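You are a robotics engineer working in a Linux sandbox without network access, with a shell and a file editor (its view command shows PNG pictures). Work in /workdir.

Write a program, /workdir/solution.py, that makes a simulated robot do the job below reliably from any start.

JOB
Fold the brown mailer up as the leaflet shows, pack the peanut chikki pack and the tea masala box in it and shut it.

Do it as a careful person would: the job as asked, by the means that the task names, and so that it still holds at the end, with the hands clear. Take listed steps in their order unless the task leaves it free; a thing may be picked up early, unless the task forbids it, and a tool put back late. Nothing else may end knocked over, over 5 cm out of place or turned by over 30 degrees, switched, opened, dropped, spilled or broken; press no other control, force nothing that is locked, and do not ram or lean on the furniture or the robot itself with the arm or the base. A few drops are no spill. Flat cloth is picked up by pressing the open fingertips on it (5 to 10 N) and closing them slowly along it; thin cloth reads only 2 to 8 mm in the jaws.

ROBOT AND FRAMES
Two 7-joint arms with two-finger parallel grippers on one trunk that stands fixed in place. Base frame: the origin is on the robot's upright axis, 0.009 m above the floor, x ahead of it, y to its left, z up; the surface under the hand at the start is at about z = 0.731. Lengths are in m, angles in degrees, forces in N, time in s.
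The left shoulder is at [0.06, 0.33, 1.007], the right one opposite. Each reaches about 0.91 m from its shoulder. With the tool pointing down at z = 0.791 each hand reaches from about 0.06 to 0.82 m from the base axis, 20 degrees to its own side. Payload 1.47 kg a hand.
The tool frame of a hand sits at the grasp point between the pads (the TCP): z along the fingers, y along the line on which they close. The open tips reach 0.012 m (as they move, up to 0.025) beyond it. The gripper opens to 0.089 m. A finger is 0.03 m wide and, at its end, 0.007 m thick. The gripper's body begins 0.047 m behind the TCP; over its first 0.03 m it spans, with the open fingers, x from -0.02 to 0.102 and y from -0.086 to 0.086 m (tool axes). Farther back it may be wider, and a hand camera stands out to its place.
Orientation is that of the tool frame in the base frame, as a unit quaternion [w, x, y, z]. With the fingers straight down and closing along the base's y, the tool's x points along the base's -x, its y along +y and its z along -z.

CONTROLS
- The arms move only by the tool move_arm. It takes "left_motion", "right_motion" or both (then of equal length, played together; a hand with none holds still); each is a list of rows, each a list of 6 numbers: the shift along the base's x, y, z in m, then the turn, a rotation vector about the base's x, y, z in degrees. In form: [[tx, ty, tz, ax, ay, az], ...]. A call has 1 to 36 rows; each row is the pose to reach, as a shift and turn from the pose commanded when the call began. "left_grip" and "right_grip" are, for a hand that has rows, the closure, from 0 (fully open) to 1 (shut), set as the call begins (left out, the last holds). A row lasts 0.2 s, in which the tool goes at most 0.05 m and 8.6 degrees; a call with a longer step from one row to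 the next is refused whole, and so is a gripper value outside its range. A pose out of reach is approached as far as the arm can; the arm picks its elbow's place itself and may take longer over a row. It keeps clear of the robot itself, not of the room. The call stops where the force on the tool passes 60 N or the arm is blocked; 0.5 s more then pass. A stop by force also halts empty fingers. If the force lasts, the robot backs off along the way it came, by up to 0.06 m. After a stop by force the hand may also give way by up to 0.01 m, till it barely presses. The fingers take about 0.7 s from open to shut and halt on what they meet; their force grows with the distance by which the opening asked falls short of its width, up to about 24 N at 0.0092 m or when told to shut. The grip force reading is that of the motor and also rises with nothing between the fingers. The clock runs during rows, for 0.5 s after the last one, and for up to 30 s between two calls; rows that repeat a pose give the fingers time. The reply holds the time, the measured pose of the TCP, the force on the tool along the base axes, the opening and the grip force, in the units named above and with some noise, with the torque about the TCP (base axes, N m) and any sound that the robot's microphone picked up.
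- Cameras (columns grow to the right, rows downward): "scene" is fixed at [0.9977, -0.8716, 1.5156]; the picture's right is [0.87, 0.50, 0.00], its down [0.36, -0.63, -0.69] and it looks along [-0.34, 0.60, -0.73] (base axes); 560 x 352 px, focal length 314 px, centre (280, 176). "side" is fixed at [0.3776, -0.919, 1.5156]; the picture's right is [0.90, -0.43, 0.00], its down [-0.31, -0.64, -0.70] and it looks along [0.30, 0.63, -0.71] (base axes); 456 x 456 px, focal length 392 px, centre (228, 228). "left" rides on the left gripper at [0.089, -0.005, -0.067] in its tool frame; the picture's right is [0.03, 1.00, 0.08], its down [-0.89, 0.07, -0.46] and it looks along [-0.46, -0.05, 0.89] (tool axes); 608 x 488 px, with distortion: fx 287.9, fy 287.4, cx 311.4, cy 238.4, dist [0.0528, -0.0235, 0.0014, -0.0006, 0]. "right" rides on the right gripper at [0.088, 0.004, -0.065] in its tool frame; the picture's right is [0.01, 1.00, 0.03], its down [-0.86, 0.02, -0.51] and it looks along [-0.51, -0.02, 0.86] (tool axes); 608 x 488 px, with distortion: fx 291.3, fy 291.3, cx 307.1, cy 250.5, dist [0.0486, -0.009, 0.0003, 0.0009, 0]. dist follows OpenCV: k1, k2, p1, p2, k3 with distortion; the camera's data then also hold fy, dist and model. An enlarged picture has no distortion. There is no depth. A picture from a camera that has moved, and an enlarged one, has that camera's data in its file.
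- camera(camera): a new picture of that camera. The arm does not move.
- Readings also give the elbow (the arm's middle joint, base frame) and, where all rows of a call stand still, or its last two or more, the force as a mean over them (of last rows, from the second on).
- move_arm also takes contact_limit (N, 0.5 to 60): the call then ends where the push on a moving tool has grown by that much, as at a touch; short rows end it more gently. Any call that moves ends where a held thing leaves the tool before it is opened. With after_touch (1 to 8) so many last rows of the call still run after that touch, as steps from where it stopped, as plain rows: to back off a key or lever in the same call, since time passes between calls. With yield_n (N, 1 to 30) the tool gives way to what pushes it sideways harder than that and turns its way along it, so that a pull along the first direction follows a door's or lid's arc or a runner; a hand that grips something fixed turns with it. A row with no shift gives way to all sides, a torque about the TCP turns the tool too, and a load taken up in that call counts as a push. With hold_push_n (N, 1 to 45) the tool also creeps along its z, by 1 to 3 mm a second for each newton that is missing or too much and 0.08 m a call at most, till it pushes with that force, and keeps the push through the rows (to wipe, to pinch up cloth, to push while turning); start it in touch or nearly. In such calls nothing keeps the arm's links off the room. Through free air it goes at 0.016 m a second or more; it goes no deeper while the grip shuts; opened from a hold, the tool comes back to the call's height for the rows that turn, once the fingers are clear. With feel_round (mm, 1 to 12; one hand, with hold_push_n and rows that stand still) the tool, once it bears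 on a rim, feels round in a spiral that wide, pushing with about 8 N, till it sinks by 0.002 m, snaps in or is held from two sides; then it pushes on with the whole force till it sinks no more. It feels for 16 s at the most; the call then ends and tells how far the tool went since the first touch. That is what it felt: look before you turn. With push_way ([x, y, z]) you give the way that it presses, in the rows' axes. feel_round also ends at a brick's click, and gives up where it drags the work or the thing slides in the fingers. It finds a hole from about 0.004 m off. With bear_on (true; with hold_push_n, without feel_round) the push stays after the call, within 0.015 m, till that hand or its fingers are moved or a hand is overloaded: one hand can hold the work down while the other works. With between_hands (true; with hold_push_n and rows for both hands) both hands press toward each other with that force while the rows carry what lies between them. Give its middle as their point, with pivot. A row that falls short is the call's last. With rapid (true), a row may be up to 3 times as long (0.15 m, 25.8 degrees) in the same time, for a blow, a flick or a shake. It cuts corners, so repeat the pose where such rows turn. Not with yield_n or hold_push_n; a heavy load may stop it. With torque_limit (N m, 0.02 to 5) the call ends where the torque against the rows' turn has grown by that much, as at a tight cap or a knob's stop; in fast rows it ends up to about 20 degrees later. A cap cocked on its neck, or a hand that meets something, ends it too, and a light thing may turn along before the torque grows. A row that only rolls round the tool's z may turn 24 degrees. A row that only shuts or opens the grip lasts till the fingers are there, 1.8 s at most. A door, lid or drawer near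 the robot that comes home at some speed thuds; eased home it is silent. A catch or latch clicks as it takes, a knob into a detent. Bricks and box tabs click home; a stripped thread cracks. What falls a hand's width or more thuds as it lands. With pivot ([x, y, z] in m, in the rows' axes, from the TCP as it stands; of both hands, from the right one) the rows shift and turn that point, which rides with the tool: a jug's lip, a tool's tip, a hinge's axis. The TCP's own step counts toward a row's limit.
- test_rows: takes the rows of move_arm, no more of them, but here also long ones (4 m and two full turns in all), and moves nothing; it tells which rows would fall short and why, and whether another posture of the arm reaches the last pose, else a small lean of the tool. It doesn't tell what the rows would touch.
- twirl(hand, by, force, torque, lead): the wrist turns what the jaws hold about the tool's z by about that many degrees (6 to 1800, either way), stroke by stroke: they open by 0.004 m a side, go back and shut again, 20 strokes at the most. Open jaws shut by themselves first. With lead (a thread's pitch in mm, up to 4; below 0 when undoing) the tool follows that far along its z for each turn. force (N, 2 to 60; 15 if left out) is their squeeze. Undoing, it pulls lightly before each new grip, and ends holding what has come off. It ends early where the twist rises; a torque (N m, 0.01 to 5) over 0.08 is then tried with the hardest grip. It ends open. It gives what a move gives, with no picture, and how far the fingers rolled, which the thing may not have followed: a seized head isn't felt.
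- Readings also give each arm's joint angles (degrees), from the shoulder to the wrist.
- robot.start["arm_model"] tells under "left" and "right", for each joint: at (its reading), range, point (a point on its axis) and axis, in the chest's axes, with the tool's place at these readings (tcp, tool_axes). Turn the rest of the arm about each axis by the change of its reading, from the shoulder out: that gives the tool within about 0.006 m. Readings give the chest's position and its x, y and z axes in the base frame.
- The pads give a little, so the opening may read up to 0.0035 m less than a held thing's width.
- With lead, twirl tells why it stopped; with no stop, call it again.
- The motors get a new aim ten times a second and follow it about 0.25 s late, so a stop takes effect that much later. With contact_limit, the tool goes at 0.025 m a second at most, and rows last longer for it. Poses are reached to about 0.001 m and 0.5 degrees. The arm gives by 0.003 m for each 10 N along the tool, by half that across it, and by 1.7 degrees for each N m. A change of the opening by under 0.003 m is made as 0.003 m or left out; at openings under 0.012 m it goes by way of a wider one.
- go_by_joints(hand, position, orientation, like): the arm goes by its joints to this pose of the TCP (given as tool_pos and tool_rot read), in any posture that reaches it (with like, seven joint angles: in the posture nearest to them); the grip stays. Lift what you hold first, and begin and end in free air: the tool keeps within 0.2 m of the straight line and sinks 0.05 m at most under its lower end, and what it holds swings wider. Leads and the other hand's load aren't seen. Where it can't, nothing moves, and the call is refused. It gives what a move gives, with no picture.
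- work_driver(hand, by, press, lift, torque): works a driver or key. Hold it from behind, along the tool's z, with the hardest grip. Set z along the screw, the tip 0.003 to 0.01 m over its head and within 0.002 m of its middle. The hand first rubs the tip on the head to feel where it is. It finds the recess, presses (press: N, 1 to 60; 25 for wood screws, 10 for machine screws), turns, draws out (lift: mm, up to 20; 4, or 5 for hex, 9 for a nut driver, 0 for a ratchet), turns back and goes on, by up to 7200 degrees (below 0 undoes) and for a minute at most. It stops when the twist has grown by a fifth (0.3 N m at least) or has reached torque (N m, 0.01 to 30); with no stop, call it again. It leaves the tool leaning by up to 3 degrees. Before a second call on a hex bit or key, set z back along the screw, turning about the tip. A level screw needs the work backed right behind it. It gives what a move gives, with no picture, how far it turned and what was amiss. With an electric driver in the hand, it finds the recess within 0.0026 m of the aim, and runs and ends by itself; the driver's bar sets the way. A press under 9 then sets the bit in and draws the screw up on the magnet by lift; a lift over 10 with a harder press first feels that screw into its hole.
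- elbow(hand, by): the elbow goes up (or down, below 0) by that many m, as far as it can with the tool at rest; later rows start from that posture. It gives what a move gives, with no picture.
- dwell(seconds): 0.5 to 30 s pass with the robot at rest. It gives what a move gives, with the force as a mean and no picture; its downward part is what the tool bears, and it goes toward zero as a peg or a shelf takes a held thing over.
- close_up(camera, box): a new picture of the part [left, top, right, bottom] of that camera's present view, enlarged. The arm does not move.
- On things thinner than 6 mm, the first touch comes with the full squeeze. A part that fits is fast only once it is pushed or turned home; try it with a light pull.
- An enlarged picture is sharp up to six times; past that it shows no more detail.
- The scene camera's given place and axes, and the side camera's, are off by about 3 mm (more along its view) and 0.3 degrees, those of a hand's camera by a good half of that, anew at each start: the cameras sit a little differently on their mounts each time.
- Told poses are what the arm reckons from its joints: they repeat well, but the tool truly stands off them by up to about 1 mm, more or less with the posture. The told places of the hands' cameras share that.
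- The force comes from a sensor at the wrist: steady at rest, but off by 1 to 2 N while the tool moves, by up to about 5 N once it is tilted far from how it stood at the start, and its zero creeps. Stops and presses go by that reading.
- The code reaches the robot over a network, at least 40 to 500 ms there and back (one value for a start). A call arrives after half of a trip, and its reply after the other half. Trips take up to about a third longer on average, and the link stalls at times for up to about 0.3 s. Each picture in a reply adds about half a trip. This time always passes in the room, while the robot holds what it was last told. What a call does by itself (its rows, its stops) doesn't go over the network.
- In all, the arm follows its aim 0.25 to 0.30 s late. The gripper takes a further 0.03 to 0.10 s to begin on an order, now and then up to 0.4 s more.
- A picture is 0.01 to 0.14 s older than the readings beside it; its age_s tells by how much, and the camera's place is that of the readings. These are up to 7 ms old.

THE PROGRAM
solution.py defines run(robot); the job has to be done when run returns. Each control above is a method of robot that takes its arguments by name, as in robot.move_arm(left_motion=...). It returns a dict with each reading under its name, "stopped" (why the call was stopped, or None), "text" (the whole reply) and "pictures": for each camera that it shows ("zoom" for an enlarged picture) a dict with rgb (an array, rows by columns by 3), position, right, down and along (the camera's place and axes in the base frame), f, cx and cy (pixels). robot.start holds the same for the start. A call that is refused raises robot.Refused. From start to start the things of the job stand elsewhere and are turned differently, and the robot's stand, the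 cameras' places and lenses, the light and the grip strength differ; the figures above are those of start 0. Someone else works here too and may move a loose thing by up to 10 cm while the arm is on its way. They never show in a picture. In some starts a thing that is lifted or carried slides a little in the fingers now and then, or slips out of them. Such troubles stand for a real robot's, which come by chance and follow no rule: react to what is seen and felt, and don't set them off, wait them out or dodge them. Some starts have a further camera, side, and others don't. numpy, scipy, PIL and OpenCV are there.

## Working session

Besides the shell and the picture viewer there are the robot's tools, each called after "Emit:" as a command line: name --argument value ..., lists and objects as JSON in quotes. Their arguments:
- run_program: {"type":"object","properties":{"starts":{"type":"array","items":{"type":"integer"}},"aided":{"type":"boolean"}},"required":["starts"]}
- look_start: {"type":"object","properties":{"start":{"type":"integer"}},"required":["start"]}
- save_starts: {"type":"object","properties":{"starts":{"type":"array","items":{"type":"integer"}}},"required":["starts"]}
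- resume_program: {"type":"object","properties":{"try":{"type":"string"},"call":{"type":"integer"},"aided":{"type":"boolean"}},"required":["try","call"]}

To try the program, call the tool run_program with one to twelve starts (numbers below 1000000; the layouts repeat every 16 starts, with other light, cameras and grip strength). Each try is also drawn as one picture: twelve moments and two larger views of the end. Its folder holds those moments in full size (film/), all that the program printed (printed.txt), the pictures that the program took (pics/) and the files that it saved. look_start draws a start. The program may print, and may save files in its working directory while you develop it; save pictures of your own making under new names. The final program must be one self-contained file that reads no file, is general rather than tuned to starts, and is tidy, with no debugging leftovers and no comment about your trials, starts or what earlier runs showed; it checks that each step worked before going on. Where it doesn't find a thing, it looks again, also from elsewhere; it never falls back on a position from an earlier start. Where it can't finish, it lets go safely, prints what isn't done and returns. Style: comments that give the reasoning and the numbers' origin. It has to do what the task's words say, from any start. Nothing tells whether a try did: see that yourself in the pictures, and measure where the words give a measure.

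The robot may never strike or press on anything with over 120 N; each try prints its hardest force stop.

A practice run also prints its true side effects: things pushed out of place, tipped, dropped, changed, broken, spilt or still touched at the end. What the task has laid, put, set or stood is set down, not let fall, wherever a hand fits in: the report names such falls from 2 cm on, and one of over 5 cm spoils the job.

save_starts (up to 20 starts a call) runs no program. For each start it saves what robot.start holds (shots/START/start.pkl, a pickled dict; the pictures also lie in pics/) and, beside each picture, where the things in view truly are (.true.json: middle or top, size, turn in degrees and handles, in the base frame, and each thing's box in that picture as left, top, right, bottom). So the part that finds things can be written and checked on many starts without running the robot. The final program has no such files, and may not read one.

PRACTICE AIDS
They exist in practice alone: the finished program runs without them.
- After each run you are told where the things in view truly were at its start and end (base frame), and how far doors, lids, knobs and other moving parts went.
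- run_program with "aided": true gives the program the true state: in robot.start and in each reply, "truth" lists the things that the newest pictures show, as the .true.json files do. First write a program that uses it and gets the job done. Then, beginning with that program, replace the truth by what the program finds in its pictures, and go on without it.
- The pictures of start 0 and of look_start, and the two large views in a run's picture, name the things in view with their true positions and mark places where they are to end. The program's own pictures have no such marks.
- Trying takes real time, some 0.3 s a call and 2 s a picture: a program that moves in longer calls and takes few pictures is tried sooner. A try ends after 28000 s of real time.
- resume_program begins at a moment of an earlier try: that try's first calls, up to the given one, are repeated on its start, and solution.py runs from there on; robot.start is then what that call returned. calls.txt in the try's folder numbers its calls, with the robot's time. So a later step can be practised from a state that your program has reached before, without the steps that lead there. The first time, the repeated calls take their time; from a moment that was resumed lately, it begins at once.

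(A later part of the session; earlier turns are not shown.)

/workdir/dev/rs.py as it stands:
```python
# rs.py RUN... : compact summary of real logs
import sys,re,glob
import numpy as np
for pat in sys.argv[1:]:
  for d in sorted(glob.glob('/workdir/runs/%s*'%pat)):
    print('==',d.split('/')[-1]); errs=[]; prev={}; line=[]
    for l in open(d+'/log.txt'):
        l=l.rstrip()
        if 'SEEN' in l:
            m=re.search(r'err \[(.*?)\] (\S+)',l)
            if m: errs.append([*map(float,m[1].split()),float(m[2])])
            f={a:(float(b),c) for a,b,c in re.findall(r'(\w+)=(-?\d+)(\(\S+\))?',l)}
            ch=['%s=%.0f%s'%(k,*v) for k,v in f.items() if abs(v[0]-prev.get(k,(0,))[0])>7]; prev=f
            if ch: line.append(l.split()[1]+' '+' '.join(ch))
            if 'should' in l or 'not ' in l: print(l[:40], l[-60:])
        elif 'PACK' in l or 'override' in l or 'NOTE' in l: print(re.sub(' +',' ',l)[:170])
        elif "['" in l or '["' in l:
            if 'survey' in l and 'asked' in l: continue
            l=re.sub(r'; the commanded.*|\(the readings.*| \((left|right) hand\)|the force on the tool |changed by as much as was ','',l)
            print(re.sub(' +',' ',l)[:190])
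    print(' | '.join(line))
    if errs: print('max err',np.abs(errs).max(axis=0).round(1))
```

```bash
cd /workdir; cat dev/p3_job.py
```

```text
# ---------------------------------------------------------------- trying and checking

def persist(hand, action, *arguments, tries=3):
    """Do the action; after a failure get the hands clear and begin it again."""
    for _ in range(tries - 1):
        try:
            return action(*arguments)
        except (Failed, hand.robot.Refused) as trouble:
            print(f'Trying again: {trouble}.')
            let_go(hand)
    return action(*arguments)


def fold(hand, stroke, rest, within, loose=()):
    """Do a stroke till the mailer shows that it worked. `rest` holds the angles to which its creases spring back;
    the first has to be met `within` so many degrees. `loose` packs may have come into the way of a failed one."""
    mailer, rest = hand.mailer, {hand.own(name): float(angle) for name, angle in rest.items()}
    crease_name = next(iter(rest))
    for _ in range(4):
        trouble = None
        try:
            stroke(hand)
        except (Failed, hand.robot.Refused) as failure:
            trouble = failure
            let_go(hand)
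        mailer.folds.update(rest)
        see_mailer(hand, rest)
        if not trouble and abs(mailer.folds[crease_name] - rest[crease_name]) < within:
            return
        print(f'Trying the {crease_name} again: {trouble or "it is not folded as it should be"}.')
        for pack in loose:
            clear_away(hand, pack)
    raise Failed(f'the {crease_name} could not be folded')


# ---------------------------------------------------------------- holding the mailer

def check_hold(hand, pose):
    """The free hand sees that the mailer was not moved while this one went to `pose`."""
    if not hand.other.busy:
        see_mailer(hand.other)
    if np.linalg.norm(hand.position - pose[0]) > 18:
        raise Failed('the mailer is not held at the right place')


@contextmanager
def pressing(hand, spot, grip, height=CARD, opening=0, approach=(0, 0, 94), force=38):
    """The hand presses the mailer onto the table at `spot`, with one fingertip if it is open. Folding pushes
    with up to 10 N, so card that slides at 0.3 needs 38 N; the arm must not give by over 21 mm for it."""
    above = tip_on((*spot, height + 3), grip, opening, [1] if opening else [-1, 1])
    way_in = [moved(above, approach), above]
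    hand.enter(way_in, grip=opening, staying=True)
    if not (hand.bear(3 * W, within=12) and hand.bear(min(force, 21 / hand.give()[2, 2]) * W, within=6)):
        raise Failed('the mailer could not be held down')
    check_hold(hand, way_in[1])
    yield
    hand.let_up()
    hand.leave(*way_in[::-1])


def on_the_ears(walls, part):
    """Pose and opening with a fingertip on each ear's cut corner, the walls so much of the way to upright."""
    lean = np.maximum(walls - 55, 7) + part * (88 - walls)  # of the 64 mm from a wall's crease to that corner
    u, w = (-1, 1) * (54 - 64 * sin(lean)), 64 * cos(lean) - 1.5
    opening = np.hypot(u[1] - u[0], w[1] - w[0]) - 6
    slope = np.degrees(np.arctan2(w[1] - w[0], u[1] - u[0]))
    return tips_at((u.mean(), 84, w.mean()), tool(90, slope), opening), opening


@contextmanager
def holding_ears(hand):
    """Front and back wall spring back to 60 degrees, where their ears stand too high for the side wall. The other
    hand presses this side's ears down, which draws both walls upright, and this hand pinches the ears there."""
    helper, walls = hand.other, np.array([hand.mailer.folds['front wall'], hand.mailer.folds['back wall']])
    pose, opening = on_the_ears(walls, 0)
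    above = [moved(pose, (-50, 0, 90)), moved(pose, (0, 0, 15))]
    helper.enter(above, grip=opening)
    for part in np.linspace(0, 1, 6):
        pose, opening = on_the_ears(walls, part)
        helper.go(pose, grip=opening, step=6)
        if helper.force[2] > 10:  # the walls' creases take half of that
            raise Failed('something lies on the ears')
    pinch = tips_at((8, 89.5, 31), tool(0, 35), CARD)
    way_in = [moved(pinch, (-60, 0, 110)), moved(pinch, (-15, 0, 55)), pinch]
    hand.enter(way_in, grip=24, staying=True)
    hand.pinch(pinch)
    helper.leave(moved(pose, (-3, 0, 30)), above[0])
    hand.bear(30 * W, within=6)
    hand.mailer.folds.update({'front wall': 85.0, 'back wall': 85.0})
    see_mailer(helper, ('front wall', 'back wall'))
    if min(hand.mailer.folds['front wall'], hand.mailer.folds['back wall']) < 76:
        raise Failed('the walls did not come upright')
    yield
    hand.let_up()
    hand.go(hand.aim, grip=24)
    hand.leave(*way_in[::-1])


@contextmanager
def holding_box(hand):
    """The hand pinches the front wall, so that the light box neither turns nor tips while its lid is worked on."""
    pinch = tips_at((-54.5, 36, 48), tool(90, 0, 47), CARD)
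    way_in = [moved(pinch, (-25, 80, 90)), moved(pinch, (0, 35, 35)), pinch]
    hand.enter(way_in, grip=24, staying=True)
    hand.pinch(pinch)
    hand.bear(12 * W, within=6)
    check_hold(hand, pinch)
    yield
    hand.let_up()
    hand.go(hand.aim, grip=18)
    hand.leave(*way_in[::-1])


# ---------------------------------------------------------------- the walls
# Each stroke is a list of key angles. The leans that go with them keep the knuckles, the camera and the forearm
# off the table, the standing panels and the other hand.

def crease(hand, poses, **options):
    """Bend a crease past its goal and hold it there: the card takes some seconds to set."""
    hand.go(*poses, **options)
    hand.robot.dwell(seconds=4)


def prise(hand, panel, edge, camera, then, push=6.0, roll=0.0):
    """Bend up a flap that lies too flat for a finger to get under: a pad squeezes against its free `edge` and lifts
    it by friction to 55 degrees, from where it springs back to 20. The crease resists with 0.28 of the `push`."""
    out, opening = heading(camera + 90), 75.0
    grip = turn(heading(camera), -5.5) @ turn(out, -roll) @ tool(camera)  # the idle finger stays over the card
    if hand.mailer.folds[hand.own(panel)] > 14:
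        hand.enter([moved(then[0], 30 * out + 50 * W), moved(then[0], 15 * W)], then, grip=60)
        return

    def edge_at(angle):
        shift, axes = panel_place(panel, {panel: angle})
        return shift + axes @ (*edge, 0.0), axes

    def at(outside, w):
        return tip_on((*edge, w) + outside * out, grip, opening, [-1])

    # The tip has to meet a 3 mm edge, which may overhang the table, so the card's own face gives the height.
    hand.enter([at(-10, w) for w in (70, 35, 6)], then, grip=opening)
    if not hand.bear(3 * W, within=8):
        raise Failed(f'the {hand.own(panel)} was not felt')
    table = hand.position[2] - at(-10, CARD)[0][2]
    hand.go(at(-10, table + 5), at(7, table + 5), at(7, table + 0.2), step=8)
    hand.go(at(-1, table + 0.1), step=3, settle=2)
    if not hand.bear(push * out, within=6):
        raise Failed(f'the edge of the {hand.own(panel)} was not felt')
    give = hand.give()
    offset = hand.aim[0] + give @ hand.force - edge_at(0)[0]
    arc = []
    for angle in (2, *range(5, 56, 5)):
        point, axes = edge_at(angle)
        arc.append((point + offset - push * give @ axes @ (out - 0.28 * min(1, angle / 10) * W), grip))
    hand.go(*arc, settle=2)
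    if np.linalg.norm(hand.force) < 1.2:
        raise Failed(f'the {hand.own(panel)} slipped off the pad')
    hand.shift(35 * out, grip=60, step=15)


def squaring(mailer):
    """The shift and turn toward where both arms reach the blank alike; well within 5 cm and 30 degrees."""
    if mailer.squared:
        return np.zeros(3), 0.0
    shift = (MIDDLE - mailer.origin) * (1, 1, 0)
    return shift * 18 / max(np.linalg.norm(shift), 18), -np.clip(0.8 * mailer.yaw, -19, 19)


def square_up(hand):
    """Draw the blank round by the wing in the jaws."""
    mailer, (position, rotation) = hand.mailer, hand.aim
    shift, twist = squaring(mailer)
    turns = [(part * shift @ hand.axes, turn(W, part * hand.side * twist)) for part in np.linspace(0, 1, 12)]
    hand.go(*[(along + round_ @ position, round_ @ rotation) for along, round_ in turns])
    mailer.origin, mailer.yaw, mailer.squared = mailer.origin + shift, mailer.yaw + twist, True


def raise_back_wall(hand):
    """The lid is the back wall's lever: lift it by a wing, then carry it over by the flap, between open fingers.
    The flat ears stop a wall at 135 degrees."""
    def by_the_wing(*walls):
        return [pinching('left lid wing', (176, 106), {'back wall': wall, 'left lid wing': 45}, tool(0, 0, 90))
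                for wall in between(*walls)]

    def by_the_flap(wall, v=77):
        shift, axes = panel_place('tuck flap', {'back wall': wall})
        grip = tool(15 - 0.7 * wall, 28 - 0.14 * wall, 52)
        return put(shift + axes @ (232, v, -CARD / 2), grip, (-15.5, -40, tip_z(80) - 24))

    wall = hand.mailer.folds['back wall']
    first, lift = max(wall - 8, 12), by_the_wing(0, 55, 22)
    way_in = [by_the_flap(first, 150), by_the_flap(first)]
    over = [by_the_flap(angle) for angle in between(first, 133)]
    if wall < 10:
        under = [tip_on((176, v, 2), lift[0][1], 60, [-1]) for v in (140, 116)]
        with pressing(hand.other, (145, 55), tool(0, 30, 10)):
            prise(hand, 'left lid wing', (188, 136), 0, under + lift + over, roll=10)
            hand.go(moved(under[0], (0, 10, 15)), *under, step=15)
            hand.pinch(lift[0], step=5)
        square_up(hand)
    with pressing(hand.other, (-38, 55), tool(90, 38, 18)):
        if hand.busy:
            hand.go(*lift, settle=2)
            hand.go(hand.aim, moved(hand.aim, (0, 45, 0)), *way_in, grip=80)
        else:
            hand.enter(way_in, over, grip=80)
        crease(hand, over)
        hand.leave(*[by_the_flap(angle) for angle in between(133, 55)], by_the_flap(55, 160))


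def flatten_wing(hand):
    """Bend the wing flat again, or it would stand in the side wall's way."""
    def at(wall, wing, v=112):
        folds = {'back wall': wall, 'left lid wing': wing}
        return pinching('left lid wing', (178, v), folds, turn(W, -30) @ tool(0, 0, 90))

    way_in = [moved(at(66, 24, 175), 40 * W), at(66, 24, 160), at(66, 24)]
    bend = [at(*folds) for folds in between((66, 24), (100, 24), (100, -22))]
    way_out = [at(78, 0), at(78, 0, 160), moved(at(78, 15, 180), 40 * W)]
    with pressing(hand.other, (-38, 55), tool(90, 38, 18)):
        hand.enter(way_in, bend + way_out, grip=60)
        hand.pinch(bend[0])
        crease(hand, bend)
        hand.go(at(100, 0), at(89, 0), way_out[0])
        hand.go(way_out[0], grip=50)
        hand.leave(*way_out)


def raise_front_wall(hand):
    """Prise the wall up, slip a finger under it and push it over."""
    wall = hand.mailer.folds['front wall']
    under = [tip_on((u, 32, w), tool(90, front), 60, [-1])
             for u, w, front in ((-128, 40, 8), (-122, 2, 25), (-106, 2, 25)) if wall < 42]
    path = under + [behind('front wall', (-104, 32), {'front wall': angle}, tool(90, front, out), 60, [-1])
                    for angle, front, out in between((22, 25, 0), (60, 15, 12), (135, 6, 15)) if angle > min(wall - 30, 45)]
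    with pressing(hand.other, (22, -20), tool(90, 8, 40)):  # in line with the squeeze, so that the blank cannot turn
        prise(hand, 'front wall', (-117, 32), 90, path, push=7.5)
        hand.go(*path[:2], step=15)
    with pressing(hand.other, (27, 35), tool(115, 0, 12)):  # out of the wall's way
        crease(hand, path[2:], step=15)
        hand.leave(*path[:-13:-1], moved(path[-12], (-30, 0, 20)), moved(path[-12], (-40, 0, 80)))


def sweep(hand, path, approach):
    """Push a small flap round along `path`, let it spring back against the fingers, and leave the way they came."""
    hand.enter([moved(path[0], approach), path[0]], path)
    crease(hand, path, step=15)
    hand.leave(*path[:-13:-1], moved(path[-12], (0, 25, 0)), moved(path[-12], approach))


def fold_back_ear(hand):
    """The ear lies under the leaning lid: hook its end with the fingers' edge, then push it with their tips."""
    wall = hand.mailer.folds['back wall']

    def grip(round_, lean):
        return turn(V, 90 - wall) @ turn(W, round_) @ tool(0, out=lean)

    def hooked(ear, v):
        shift, axes = panel_place('left back ear', {'back wall': wall, 'left back ear': ear})
        return put(shift + axes @ (96, v, 0), grip(52, 55), (-15.5, 0, tip_z(0) - 20))

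    path = [hooked(ear, v) for ear, v in between((-10, 155), (-10, 139), (45, 137))]
    path += [behind('left back ear', (79, v), {'back wall': wall, 'left back ear': ear}, grip(round_, lean))
             for ear, v, round_, lean in between((55, 122, 52, 52), (95, 120, 60, 40), (160, 127, 80, 45))]
    with pressing(hand.other, (0, 50), tool(90, 3, 12)):
        sweep(hand, path, (-35, 55, 70))


def fold_front_ear(hand):
    wall = hand.mailer.folds['front wall']
    path = [behind('left front ear', (-79, 126), {'front wall': wall, 'left front ear': ear},
                   tool(0, 90 - wall + front, 22)) for ear, front in between((-20, 3), (90, 0), (163, -10))]
    with pressing(hand.other, (0, 50), tool(90, 3, 12)):
        sweep(hand, path, (-35, 30, 70))


def raise_outer_wall(hand):
    """Raise the side wall from under its free end, and begin the two creases along its top."""
    def stroke(*keys):
        return [behind('left inner wall', (0, 163.3 + along),
                       {'left outer wall': outer, 'left wall top': top, 'left inner wall': inner},
                       tool(0, front, out), 40, [-1])
                for outer, top, inner, along, front, out in between(*keys) if outer > wall - 20]

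    wall = hand.mailer.folds[hand.own('left outer wall')]
    under = [tip_on((0, v, w), tool(0, 27, 42), 60, [-1]) for v, w in ((240, 17), (230, 2), (212, 2)) if wall < 25]
    lift = stroke((5, 15, 23, 42, 27, 42), (25, 15, 25, 37, 25, 45), (88, 15, 25, 38, 25, 45), (96, 60, 35, 45, 25, 35))
    back = stroke((96, 60, 35, 45, 25, 35), (35, 20, 15, 45, 25, 45))
    with pressing(hand.other, (0, 50), tool(90, 3, 12)):
        prise(hand, 'left wall top', (0, 223.5), 0, under + lift)
        hand.go(*under, step=15)
        crease(hand, lift, grip=40, step=18)
        hand.leave(*back, moved(back[-1], (0, 60, 50)))


def roll_in(hand):
    """Astride the side wall, one finger stands the outer wall up while the other rolls the inner one over the ears.
    Shutting the jaws draws its tabs over their slots, and a push on the ridge with the palm clicks them home."""
    def astride(opening, out, w, gap=-2.0):
        return put((1, 94.5 + gap, w), tool(0, 35, out), (-13, -opening / 2, tip_z(opening)))

    roll = [astride(50, *key) for key in between((52, 43, 20), (52, 41, 5), (44, 21, 5), (40, 21, -2), (27, 21, -2))]
    shut = astride(WALL, 0, 16, 0)
    hand.enter([moved(roll[0], (0, v, 5)) for v in (110, 80)], [*roll, shut], grip=50)
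    hand.go(*roll[:3], step=12)
    hand.go(*roll[3:], step=5)
    # The hand comes upright as the jaws close, so that the outer tip does not slide down the wall and buckle it.
    for opening, out, w in between((46, 19, 21), (42, 10, 21), (32, -4, 18), (26, -3, 13), (21, -2, 12), every=9):
        hand.go(astride(opening, out, w), grip=opening, step=6)
    for _ in range(15):  # the tabs rub over the base, so the jaws only creep shut
        hand.go(shut, grip=0, settle=15)
        if hand.opening < WALL + 1:
            press_home(hand, moved(shut, -6.5 * W))
            break
    hand.go(hand.aim, grip=hand.opening + 14, settle=2)
    hand.leave(shut, moved(shut, (-20, 0, 80)))


def press_home(hand, home):
    """Push the pinched wall's tabs through their slots; at the pose `home` the palm has the ridge level."""
    if hand.bear(15 * W, within=8):  # the pads' friction starts the tabs
        hand.bear(26 * W, within=8)
    hand.let_up()
    hand.go(hand.aim, grip=WALL, settle=5)  # loose enough to slide, close enough to keep the tabs over the slots
    hand.go(moved(home, -32 * hand.give() @ W), step=12, settle=3)  # briskly, or they catch only half way in
    for force in (38, 48):
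        if hand.clicks < 2:
            hand.bear(force * W, within=6)
    hand.let_up()


def lock_wall(hand, hold):
    """Each hand locks one wall, so the clicks that it has heard are those of that wall's two tabs."""
    with hold:
        for _ in range(4):
            try:
                if not hand.clicks:
                    roll_in(hand)
            except Failed:
                hand.back_out()
    if not hand.clicks:
        raise Failed('the tabs did not click')


def lock_first_wall(hand):
    lock_wall(hand, holding_ears(hand.other))


def lock_second_wall(hand):
    lock_wall(hand, pressing(hand.other, (0, 50), tool(90, 3, 12)))


# ---------------------------------------------------------------- the packs

def slide(hand, pack, spot):
    """Draw the pack to `spot` with the fingertips on its top: the pads grip better than table or card."""
    place = hand.local(pack.origin)
    top, way = tip_on(place + pack.size[2] * W, tool(-150, 16)), (spot - place) * (1, 1, 0)
    hand.enter([moved(top, (-40, 0, 130)), moved(top, 60 * W), moved(top, 15 * W)], [moved(top, way)])
    hand.shift(-25 * W, step=2, touch=2)
    if not hand.bear(6 * W, within=6):
        raise Failed(f'the {pack.name} was not felt')
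    hand.shift(way, step=8, settle=2)
    hand.let_up()
    hand.leave(moved(hand.aim, 60 * W), moved(hand.aim, (-40, 0, 130)))
    pack.origin = pack.origin + hand.axes @ way


def footprint(hand, pack):
    """Points along the pack's long sides, from its middle."""
    return grid(np.linspace(-0.5, 0.5, 5), (-0.5, 0.5), 0) * pack.size @ turn(W, pack.yaw).T @ hand.axes


def in_the_way(hand, points, margin=0):
    """Whether any of the points lies where the blank, or a hand lower than a pack, will come:
    round the blank, outside the wing, and where the hand leans out to get under the side wall."""
    shift, twist = squaring(hand.mailer)
    for part in (0, 0.5, 1):
        u, v, _ = ((points - part * shift @ hand.axes) @ turn(W, part * hand.side * twist)).T
        for u0, u1, v1 in ((-135, 290, 215), (-70, 70, 245), (145, 285, 250), (-65, 45, 330 * part)):
            if np.any((u0 - margin < u) & (u < u1 + margin) & (v < v1 + margin)):
                return True
    return False


def work_on(hand, pack, next_move, *arguments):
    """Look at the pack and make the next move with it, till there is none left to make."""
    for _ in range(8):
        see_pack(hand, pack)
        hand = hand_beside(hand, pack.origin)
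        try:
            if not next_move(hand, pack, *arguments):
                return
        except (Failed, hand.robot.Refused) as trouble:
            print(f'Trying the {pack.name} again: {trouble}.')
            let_go(hand)
        see_mailer(hand)
    raise Failed(f'the {pack.name} could not be brought to its place')


def move_aside(hand, pack):
    """Slide the pack to the nearest free spot that is no nearer the table's front edge than the mailer is."""
    place, rim = hand.local(pack.origin), footprint(hand, pack)
    if not in_the_way(hand, place + rim):
        return False
    spots = [spot for spot in grid(np.arange(-200, 300, 10), np.arange(200, 420, 10), 0)
             if (hand.axes @ spot)[0] > 0 and not in_the_way(hand, spot + rim, 8)]
    slide(hand, pack, min(spots, key=lambda spot: np.linalg.norm(spot - place) + np.linalg.norm(spot)))
    return True


def clear_away(hand, pack):
    work_on(hand, pack, move_aside)


def move_in(hand, pack, half):
    """One move toward the pack's spot in the left (1) or right (-1) `half` of the box. Against the back wall and
    35 mm off the middle, it leaves room for the other pack, and for the flap and wings, which nearly reach the floor."""
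    place, length = hand.local(pack.origin), np.ptp(footprint(hand, pack)[:, 0])
    across, beside = 35 * half * hand.side, np.array([0, 285, 20])
    if abs(place[0]) < 54 and abs(place[1]) < 93:
        if place[0] - length / 2 > min(-46, 49 - length) and abs(place[1] - across) < 12:
            return False
        slide(hand, pack, np.array([52.5 - length / 2, across, 0]))
        return True

    def holding(point, rotation):
        """The pose with the middle of the pack's underside at `point`, turned by `rotation` from along u.
        The hand leans toward its camera, so that in the box both stay clear of the lid."""
        return tips_at(point + rotation @ (2, 0, 6), rotation @ tool(180, 15), pack.size[1])

    # The camera goes over the pack's inward end, away from other things, unless the box is there.
    end = (hand.side * pack.yaw + 160) % 180 - 160 - hand.side * hand.mailer.yaw
    camera = place + 115 * heading(end)
    if camera[1] < 150 and -80 < camera[0] < 90 and end < -35:
        end += 180
    u, tilt = 52 - pack.size[0] / 2, turn(U, 9 * np.sign(across))  # the tilt lifts the far knuckle over the side wall
    grasp = holding(place, turn(W, end + 180))
    way_in = [moved(grasp, w * W) for w in (150, pack.size[2] + 15, 0)]
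    low = [moved(grasp, (0, v, 20)) for v in (0, max(beside[1] - place[1], 0))]
    low += [holding(beside, turn(W, angle)) for angle in between(end + 180, 0)]
    over = [holding(point, tilt) for point in ((u - 25, 170, 25), (u - 25, 150, 85), (u - 12, across, 85), (u, across, 76))]
    down = holding((u + 1, across, CARD + pack.size[1] / 2 * sin(9) + 0.5), tilt)
    if place[1] < 195 or not hand.reaches(way_in[1:]):  # no room for the open jaws, or too far for the arm
        slide(hand, pack, beside)
        return True

    hand.enter(way_in, [*low, *over, down], grip=pack.size[1] + 30)
    hand.go(grasp, grip=pack.size[1] - 5, settle=3)
    hand.carrying = hand.opening > pack.size[1] - 4.3
    if not hand.carrying:
        raise Failed('nothing was between the fingers')
    hand.go(*low, *over)
    hand.go(moved(down, 12 * W), moved(down, 2 * U), touch=4)
    if hand.position[2] > down[0][2] + 14:  # caught on the rim: lay it on the table and take it anew
        hand.go(*over[::-1], low[-1])
        hand.shift(-22 * W, touch=4)
    hand.carrying = False
    pack.origin = np.r_[hand.measured()[0][:2], pack.origin[2]]
    hand.go(hand.aim, grip=hand.opening + 7, settle=2)
    hand.leave(moved(hand.aim, -90 * hand.aim[1][:, 2]), moved(hand.aim, (-60, 30, 150)))
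    return True


# ---------------------------------------------------------------- the lid

def fold_flap(hand):
    """Pinch the flap from the side and turn it about its crease. It is left springing outward, at about 64 degrees:
    its push against the front wall is what keeps the lid shut."""
    def at(flap, spot=(252, 63)):
        return pinching('tuck flap', spot, {'back wall': 89, 'tuck flap': flap}, tool(180, 0, 90))

    first = hand.mailer.folds['tuck flap']
    bend = [at(flap) for flap in between(first, 112)]
    with holding_box(hand.other):
        # Coming and going by the flap's free edge keeps the level wrist away from tall things beside the work.
        hand.enter([moved(at(first, (320, 105)), 30 * W), at(first, (285, 85)), bend[0]], bend, grip=70)
        hand.pinch(bend[0])
        crease(hand, bend)
        hand.go(*[at(flap) for flap in between(112, 64)])
        hand.go(hand.aim, grip=30)
        hand.leave(at(64, (262, 88)), moved(at(64, (290, 98)), 70 * W))


def fold_wing(hand):
    """Push the wing round from behind. Where the mailer's side faces away from the robot, the hand comes
    that much more from the front, to stay within the arm's reach."""
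    askew = max(-hand.side * hand.mailer.yaw, 0)
    keys = (85, -3, -15 - askew / 2, 0), (90, 3, 30, 0), (89, 0, 90, 20), (86, -4, 148, 52)
    path = [behind('left lid wing', (163, 124), {'back wall': wall, 'lid': lid, 'left lid wing': wing},
                   turn(W, max(round_, askew)) @ tool(90, 0, 62)) for wall, lid, wing, round_ in between(*keys)]
    with holding_box(hand.other):
        sweep(hand, path, (0, 35, 65))


def shut_lid(hand):
    """With one fingertip on the lid and one on the flap, bring the lid down with the flap bent in past the
    front wall's rim. Once the flap is in, one finger presses the lid home."""
    def astride(lid, flap, front, out, opening=38):
        folds, grip = {'back wall': 88, 'lid': lid, 'tuck flap': flap}, tool(90, front, out)
        shift, flap_axes = panel_place('tuck flap', folds)
        normals = np.array([panel_place('lid', folds)[1][:, 2], flap_axes[:, 2], V])
        from_crease = np.linalg.solve(normals, (-CARD / 2, -CARD / 2 + opening * normals[1] @ grip[:, 1], 0))
        return put(shift + flap_axes @ (221, 0, 0) + from_crease, grip, (12, opening / 2, tip_z(opening)))

    def on_lid(lid):
        shift, axes = panel_place('lid', {'back wall': 88, 'lid': lid})
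        return put(shift + axes @ (192, 0, -CARD / 2), tool(90, 30), (12, 27, tip_z(54)))

    keys = (0, 100, -3, 25), (35, 108, 16, 12), (55, 118, 28, 3), (67, 116, 36, 0), (73, 104, 36, 0)
    path = [astride(*key) for key in between(*keys, every=4) if key[0] > min(hand.mailer.folds['lid'] - 5, 70)]
    # Only a side wall's ridge stays free of the lid; the finger comes to it from the front, past the wing.
    with pressing(hand.other, (0, 88.5), tool(0, 0, 45), RIDGE, opening=16, approach=(-35, 35, 80), force=26):
        hand.enter([moved(path[0], (0, 60, 50)), moved(path[0], (8, 0, 35))], path, grip=38)
        if hand.go(moved(path[0], 8 * U), *path, touch=16):  # the creases take about 7 N
            raise Failed('the lid caught on the rim')
        hand.go(on_lid(75), grip=54)
        crease(hand, [on_lid(84), on_lid(94)], touch=14)
        hand.leave(moved(hand.aim, (-10, 0, 60)))


# ---------------------------------------------------------------- the job

def nearer_first(hands):
    """The hands, the one first that has less far to reach to its wing of the lid."""
    return sorted(hands, key=lambda hand: np.linalg.norm(hand.local(hand.arm.shoulder) - (176, 136, 0)))


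def fold_up(hands, packs):
    for hand in hands:
        hand.shift((LOOKOUT - hand.aim[0][2]) * W)
    persist(hands[0], survey, hands)
    near, far = nearer_first(hands)
    for pack in packs:
        clear_away(near, pack)
    raised = {'left outer wall': 53, 'left wall top': 35, 'left inner wall': 15}
    locked = {'left outer wall': 89.5, 'left wall top': 91, 'left inner wall': 88, 'front wall': 89, 'back wall': 89}
    for hand, stroke, rest, within in (
            (near, raise_back_wall, {'back wall': 62, 'left lid wing': 27}, 14),
            (near, flatten_wing, {'left lid wing': 2, 'back wall': 70}, 12),
            (near, raise_front_wall, {'front wall': 74}, 14),
            (near, fold_back_ear, {'left back ear': 91, 'back wall': 61}, 16),
            (near, fold_front_ear, {'left front ear': 92, 'front wall': 65}, 16),
            (far, fold_back_ear, {'left back ear': 91}, 16),
            (far, fold_front_ear, {'left front ear': 92}, 16),
            (far, raise_outer_wall, raised, 18),
            (far, lock_first_wall, locked, 8),
            (near, raise_outer_wall, raised, 18),
            (near, lock_second_wall, locked, 8)):
        fold(hand, stroke, rest, within, packs)


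def fill(hands, packs):
    """Each hand reaches over to the far half of the box, where its tilt brings it no nearer the other arm."""
    half = -hand_beside(hands[0], packs[0].origin).side
    for pack, its_half in zip(packs, (half, -half)):
        work_on(hands[0], pack, move_in, its_half)


def shut(hands, packs):
    near, far = nearer_first(hands)
    fold(near, fold_flap, {'tuck flap': 64}, 20)
    fold(near, fold_wing, {'left lid wing': 91}, 14)
    fold(far, fold_wing, {'left lid wing': 91}, 14)
    fold(far, shut_lid, {'lid': 89.5, 'tuck flap': 89}, 7)


def run(robot):
    mailer = Mailer()
    hands = Hand(robot, mailer, 'left'), Hand(robot, mailer, 'right')
    hands[0].other, hands[1].other = hands[::-1]
    packs = Pack('peanut chikki pack', WARM, (1.0, 1.25, 1.5)), Pack('tea masala box', GREEN, (0.1, 0.17))
    stages = [('folding the mailer up', fold_up), ('packing it', fill), ('shutting it', shut)]
    try:
        while stages:
            stages[0][1](hands, packs)
            del stages[0]
    except (Failed, robot.Refused) as trouble:
        print(f'Stopped, as {trouble}. Not done: {", ".join(what for what, _ in stages)}.')
    finally:
        let_go(hands[0])
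```

```bash
cd /workdir; python3 dev/rs.py 041 | cut -c1-220 | head -120
```

```text
== 041_start105
 PACK p #41 [ 168. -267.5 0. ] 61 [93.5 42.8 18.9] err [0.6 0.5] -0.1 [-0.5 -1.2 -0.1]
#45 slide r [161.6 267.6 46.7] F [-0.2 -0.1 0.1] o0.0 ["stopped in row 10: asked
 PACK p #56 [ 130.1 -289.8 0. ] 61 [93.4 43.1 19.1] err [-0.5 -0.2] 0.1 [-0.6 -0.9 0.1]
 PACK t #67 [-11.1 334.1 0. ] 98 [81.2 45.5 19.4] err [0.2 0.1] 0.2 [-0.8 -0.5 -0.6]
#71 slide l [-17.7 334.1 47. ] F [-0. 0.2 0.4] o0.0 ["stopped in row 10: asked
 PACK t #88 [ 47.6 321.2 0. ] 99 [81.1 45.5 19.4] err [ 0.2 -0.5] -0.1 [-0.9 -0.5 -0.6]
 NOTE Trying the front wall again: the front wall slipped off the pad.
 PACK p #192 [ 92.7 -324.6 0. ] 54 [93.4 40. 18.9] err [ 0.8 -0.9] 0.1 [-0.6 -4. -0.1]
 NOTE Stopped, as the table is not in view. Not done: folding the mailer up, packing it, shutting it.
#132 bw=62 rlw=27 | #158 bw=72 rlw=3
max err [0.7 1.1 0.1 0.2]
== 041_start106
 PACK p #42 [ 81.2 342.7 0. ] 108 [93.9 43.6 18.8] err [-0.5 -0.2] 0.0 [-2.1 -1.4 1.8]
 PACK t #50 [ 127.8 -315.7 0. ] 99 [76.8 44.1 19. ] err [ 0.5 -1.4] -0.1 [-3.2 -0.9 0. ]
 NOTE #305 'stopped in row 2 (right hand): the held thing left the tool ['stopped in row 2 (right hand): the held thing left the tool; the commanded pose is now the measu
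#308 roll_in<lock_wall r [-2. 76.8 47.3] F [0.2 2.5 1.7] o30.4 ['right hand out of reach, approached as far as the arm can: row 1 (row 1: the arm would meet the other arm; short by 0.003 m a
#309 roll_in<lock_wall r [-1.6 78. 47.3] F [0.3 3.8 1.4] o25.6 ['right hand out of reach, approached as far as the arm can: row 1 (row 1: the arm would meet the other arm; short by 0.004 m a
#310 roll_in<lock_wall r [-0.4 79.7 46.8] F [1.1 4.1 0.7] o16.8 ['right hand out of reach, approached as far as the arm can: row 1 (row 1: the arm would meet the other arm; short by 0.004 m 
#316 press_home<roll_in r [-5.7 88.8 36.8] F [-0.9 1.7 31.4] o10.0 ['heard: click, click']
#381 bear l [-2. 90.2 44.4] F [-2.9 0.8 23.4] o9.6 ['heard: click, click']
 PACK p #396 [ 64.1 362.8 0. ] 113 [93.6 43.1 18.9] err [-0.2 0. ] -0.1 [-2.4 -1.9 1.9]
#402 move_in<work_on l [ 3.6 -30.7 38.8] F [ 0. -0.1 0.7] o44.0 ["stopped in row 3: asked
 PACK p #413 [ 4.9 -35.1 0. ] 179 [90.8 44. 18.8] err [ 3. -1.5] 0.4 [-5.2 -1. 1.8]
 PACK t #416 [ 155.9 -291.7 0. ] 103 [76.7 44.1 19. ] err [ 0.3 -1.2] -0.1 [-3.3 -0.9 -0. ]
 PACK t #432 [11.9 36.5 0. ] 1 [79.6 41.1 18.9] err [1.6 2.1] 0.2 [-0.4 -3.9 -0.1]
#93 bw=62 llw=27 | #119 bw=71 llw=4 | #159 fw=74 | #180 bw=60 lbe=91(+3) | #201 fw=64 lfe=92 | #224 rbe=91 | #247 rfe=92 | #278 riw=13(-8) row=56 rwt=33(+6) | #298 bw=91 fw=91(+5) | #326 riw=88 row=88 rwt=91 | #358 liw=1
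max err [1.6 1.1 0.4 0.2]
== 041_start107
 PACK p #41 [ 221.2 -192.2 0. ] 72 [96.2 44.1 19.2] err [-0.7 0.3] 0.1 [-0.8 -0.9 0.2]
#45 slide r [215. 191.9 46.5] F [0.1 0.2 0.5] o0.0 ["stopped in row 10: asked
 PACK p #56 [ 141.4 -300. 0. ] 72 [96.2 41.1 18.9] err [ 0.5 -0.4] 0.0 [-0.8 -3.9 -0.1]
 PACK t #62 [-50.3 312.7 0. ] 97 [84.6 47. 19.1] err [-0.5 1.4] -0.3 [-0.4 -1. -1.9]
#66 slide l [-57.5 312.8 48.1] F [-0. 0.4 0. ] o0.0 ["stopped in row 9: asked
 PACK t #77 [ -0.8 309. 0. ] 97 [84.5 46.7 19.1] err [-0.7 0.6] -0.2 [-0.5 -1.3 -1.9]
#323 swing_to enter<roll_in l [-129.8 259.7 230.1] F [-0.1 -0. 0.1] o88.4 ['poor reach 11 [ 2. -15. 7. 133. 2. 62. 23.]']
 NOTE #334 'stopped in row 2 (left hand): the held thing left the tool; ['stopped in row 2 (left hand): the held thing left the tool; the commanded pose is now the measur
#343 press_home<roll_in l [-3.2 88.9 37.8] F [ 1.1 -2.6 30.7] o10.9 ['heard: click, click']
 NOTE #403 'stopped in row 1 (right hand): the held thing left the tool ['stopped in row 1 (right hand): the held thing left the tool; the commanded pose is now the measu
#414 press_home<roll_in r [-3. 89.9 36.8] F [ 0.5 -0.8 29.7] o10.9 ['heard: click, click']
 PACK p #426 [ 74.3 -341. 0. ] 56 [96.2 41.2 18.9] err [ 0.8 -0.7] 0.0 [-0.8 -3.8 -0.1]
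 PACK p #443 [ 2. 37.2 0. ] 1 [98.2 41.5 19. ] err [-0.9 3.7] 0.3 [ 1.2 -3.5 -0. ]
 PACK t #446 [ 95.7 285.8 0. ] 82 [84.6 46.7 19. ] err [-0.9 0.8] -0.2 [-0.4 -1.3 -2. ]
#452 move_in<work_on l [ 8.2 -31.2 40.3] F [0.2 1.1 0.2] o46.8 ["stopped in row 3: asked
 PACK t #462 [ 10. -37.9 0. ] 180 [84.6 44.1 18.9] err [ 0.2 -2.5] 0.2 [-0.4 -3.9 -2.1]
#121 bw=62 rlw=27 | #147 bw=71 rlw=3 | #186 fw=75 | #207 bw=60 rbe=91 | #230 fw=66 rfe=92 | #252 lbe=91 | #273 lfe=92 | #302 liw=14(-8) low=55 lwt=33(+7) | #322 bw=86 fw=83 | #353 liw=88 low=90 lwt=91 | #383 riw=16 row=4
max err [1.2 1.7 0.5 0.6]
== 041_start108
 PACK p #44 [ -72.2 -295.1 0. ] 61 [95.1 44. 18.8] err [0.2 0.5] 0.5 [-1.9 -1. 1.8]
#48 slide r [-79.2 294.4 44. ] F [-0.1 0.1 -0.1] o0.0 ["stopped in row 11: asked
 PACK p #59 [ 28.3 -307.7 0. ] 74 [94.2 43.5 18.9] err [ 0.2 -0. ] -0.2 [-2.8 -1.5 1.9]
 PACK t #63 [118.4 289.8 0. ] 90 [84.6 47.2 19.4] err [-0.5 0. ] -0.2 [-0.4 -0.8 -0.6]
 NOTE Trying the front wall again: the front wall slipped off the pad.
 PACK p #167 [ 94.3 -307.5 0. ] 84 [94. 43.1 18.9] err [ 0.4 -0. ] -0.2 [-3. -1.9 1.9]
 PACK t #171 [ 80.1 296.9 0. ] 99 [84.6 47.4 19.3] err [-0.1 0.3] -0.3 [-0.4 -0.6 -0.7]
#181 swing_to enter<prise l [-130. 260. 229.7] F [0. 0.1 0.4] o88.7 ['poor reach 12 [ 48. -17. -33. 131. -10. 63. 111.]']
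 NOTE #353 'stopped in row 1 (right hand): the held thing left the tool ['stopped in row 1 (right hand): the held thing left the tool; the commanded pose is now the measu
#364 let_up r [-1.7 89.9 38.8] F [-1.3 -1.2 0.9] o9.6 ['heard: click, click']
 NOTE #421 'stopped in row 2 (left hand): the held thing left the tool; ['stopped in row 2 (left hand): the held thing left the tool; the commanded pose is now the measur
#434 press_home<roll_in l [-3.3 91. 36.5] F [ 0.2 -1.4 27.7] o10.4 ['heard: click, click']
 PACK p #448 [ 104.7 -301.1 0. ] 86 [93.9 42.5 19. ] err [ 0.4 -0.2] -0.3 [-3.1 -2.5 2. ]
 PACK p #464 [ 3.2 32.1 0. ] 1 [96.1 44.1 18.8] err [0.2 0. ] -0.3 [-0.9 -0.9 1.8]
 PACK t #467 [ 66.6 303.5 0. ] 102 [82.8 47.1 19. ] err [-0.4 1.2] -0.3 [-2.2 -0.9 -1. ]
 PACK t #483 [ 8.6 -35.2 0. ] 179 [84.7 44.4 19. ] err [ 0.9 -2.6] 0.3 [-0.3 -3.6 -1. ]
#105 bw=62 llw=27 | #131 bw=72 llw=4 | #209 fw=75 | #231 bw=61 lbe=91 | #252 fw=66 lfe=92 | #274 rbe=91 | #296 rfe=92 | #327 riw=13(+3) row=56 rwt=33(-3) | #347 bw=92 fw=91 | #376 riw=86 row=89 rwt=101(+10) | #405 liw=16
max err [1.2 1.2 0.1 0.4]
== 041_start29
 PACK p #42 [188.2 299. 0. ] 46 [85.6 40.1 19.1] err [-0.6 1. ] -0.0 [-1.4 0.1 1.1]
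 PACK t #50 [ 5.9 -315. 0. ] 97 [82.5 48.2 19. ] err [ 2.1 -1.4] 0.4 [-3.5 -0.8 -2. ]
#324 let_up r [-2. 90.6 37.7] F [ 3.8 -0.6 5.5] o10.4 ['heard: click, click']
#392 press_home<roll_in l [-3.7 90.8 35.6] F [-0.1 -0.5 26.1] o10.4 ['heard: click, click']
 PACK p #404 [113.4 324.7 0. ] 62 [85.6 40.1 19.1] err [-0.6 0.9] -0.0 [-1.4 0.1 1.1]
 PACK p #424 [ 7.9 -33.8 0. ] 180 [86.2 40. 19. ] err [1.3 0.8] 0.2 [-0.8 -0. 1. ]
 PACK t #427 [ 97.3 -316.3 0. ] 112 [82.6 48.2 19. ] err [ 2.3 -1.4] 0.4 [-3.4 -0.8 -2. ]
 PACK t #443 [ 8.5 37.4 0. ] 2 [85.3 46.1 19. ] err [0.9 4.2] 0.9 [-0.7 -2.9 -2. ]
#96 bw=62 llw=28 | #123 bw=71 llw=4 | #165 fw=77 | #186 bw=60 lbe=91 | #207 fw=68 lfe=92 | #231 rbe=91 | #253 rfe=92(-3) | #283 riw=18 row=46 rwt=30 | #303 bw=92 fw=84 | #333 riw=88 row=90 rwt=91(-3) | #364 liw=15(+7) lo
max err [1.8 2.1 1.2 0.6]
== 041_start96
 PACK p #40 [ 95.1 287.2 0. ] 102 [94.3 43.7 18.8] err [-0.6 -0.4] -0.3 [-1.7 -1.3 0.8]
 PACK t #48 [ 86.9 -253.2 0. ] 53 [77.4 42.9 19.2] err [ 0.1 -0.4] -0.2 [-0.6 -1.1 0.2]
#52 slide r [ 80.3 253.1 46.9] F [0.1 0. 0.5] o0.0 ["stopped in row 10: asked
 PACK t #63 [ 89.4 -270.4 0. ] 52 [77.4 42.9 19.2] err [ 0.5 -0.1] -0.3 [-0.6 -1.1 0.2]
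#321 press_home<roll_in r [-3.1 88. 37.1] F [-9.4 5.1 41.5] o12.9 ['heard: click, click']
#387 press_home<roll_in l [-3.5 90.4 36.7] F [ 0.4 -0.4 28.5] o10.4 ['heard: click, click']
 PACK p #399 [ 78.9 281.7 0. ] 109 [93.5 43.7 19. ] err [-0.4 -0.2] -0.3 [-2.5 -1.3 1. ]
 PACK p #416 [ 7.1 -35. 0. ] 179 [88.8 41.7 18.9] err [ 4.2 -1.3] 0.3 [-7.2 -3.3 0.9]
 PACK t #419 [ 124.7 -275.2 0. ] 58 [77.4 42.9 19.2] err [ 0.5 -0.4] -0.3 [-0.6 -1.1 0.2]
 PACK t #435 [13.4 35.4 0. ] 1 [77. 39.9 18.9] err [1.2 2.3] -0.3 [-1. -4.1 -0.1]
#106 bw=62 llw=28 | #131 bw=71 llw=3 | #168 fw=76 | #189 lbe=91 | #210 fw=66 lfe=92 | #233 rbe=91 | #254 rfe=92(-3) | #284 riw=17 row=56 rwt=29 | #304 bw=86 fw=83 | #331 riw=88 row=89 rwt=91(-3) | #361 liw=16(-4) low=49 
max err [0.9 0.8 0.1 0.4]
```

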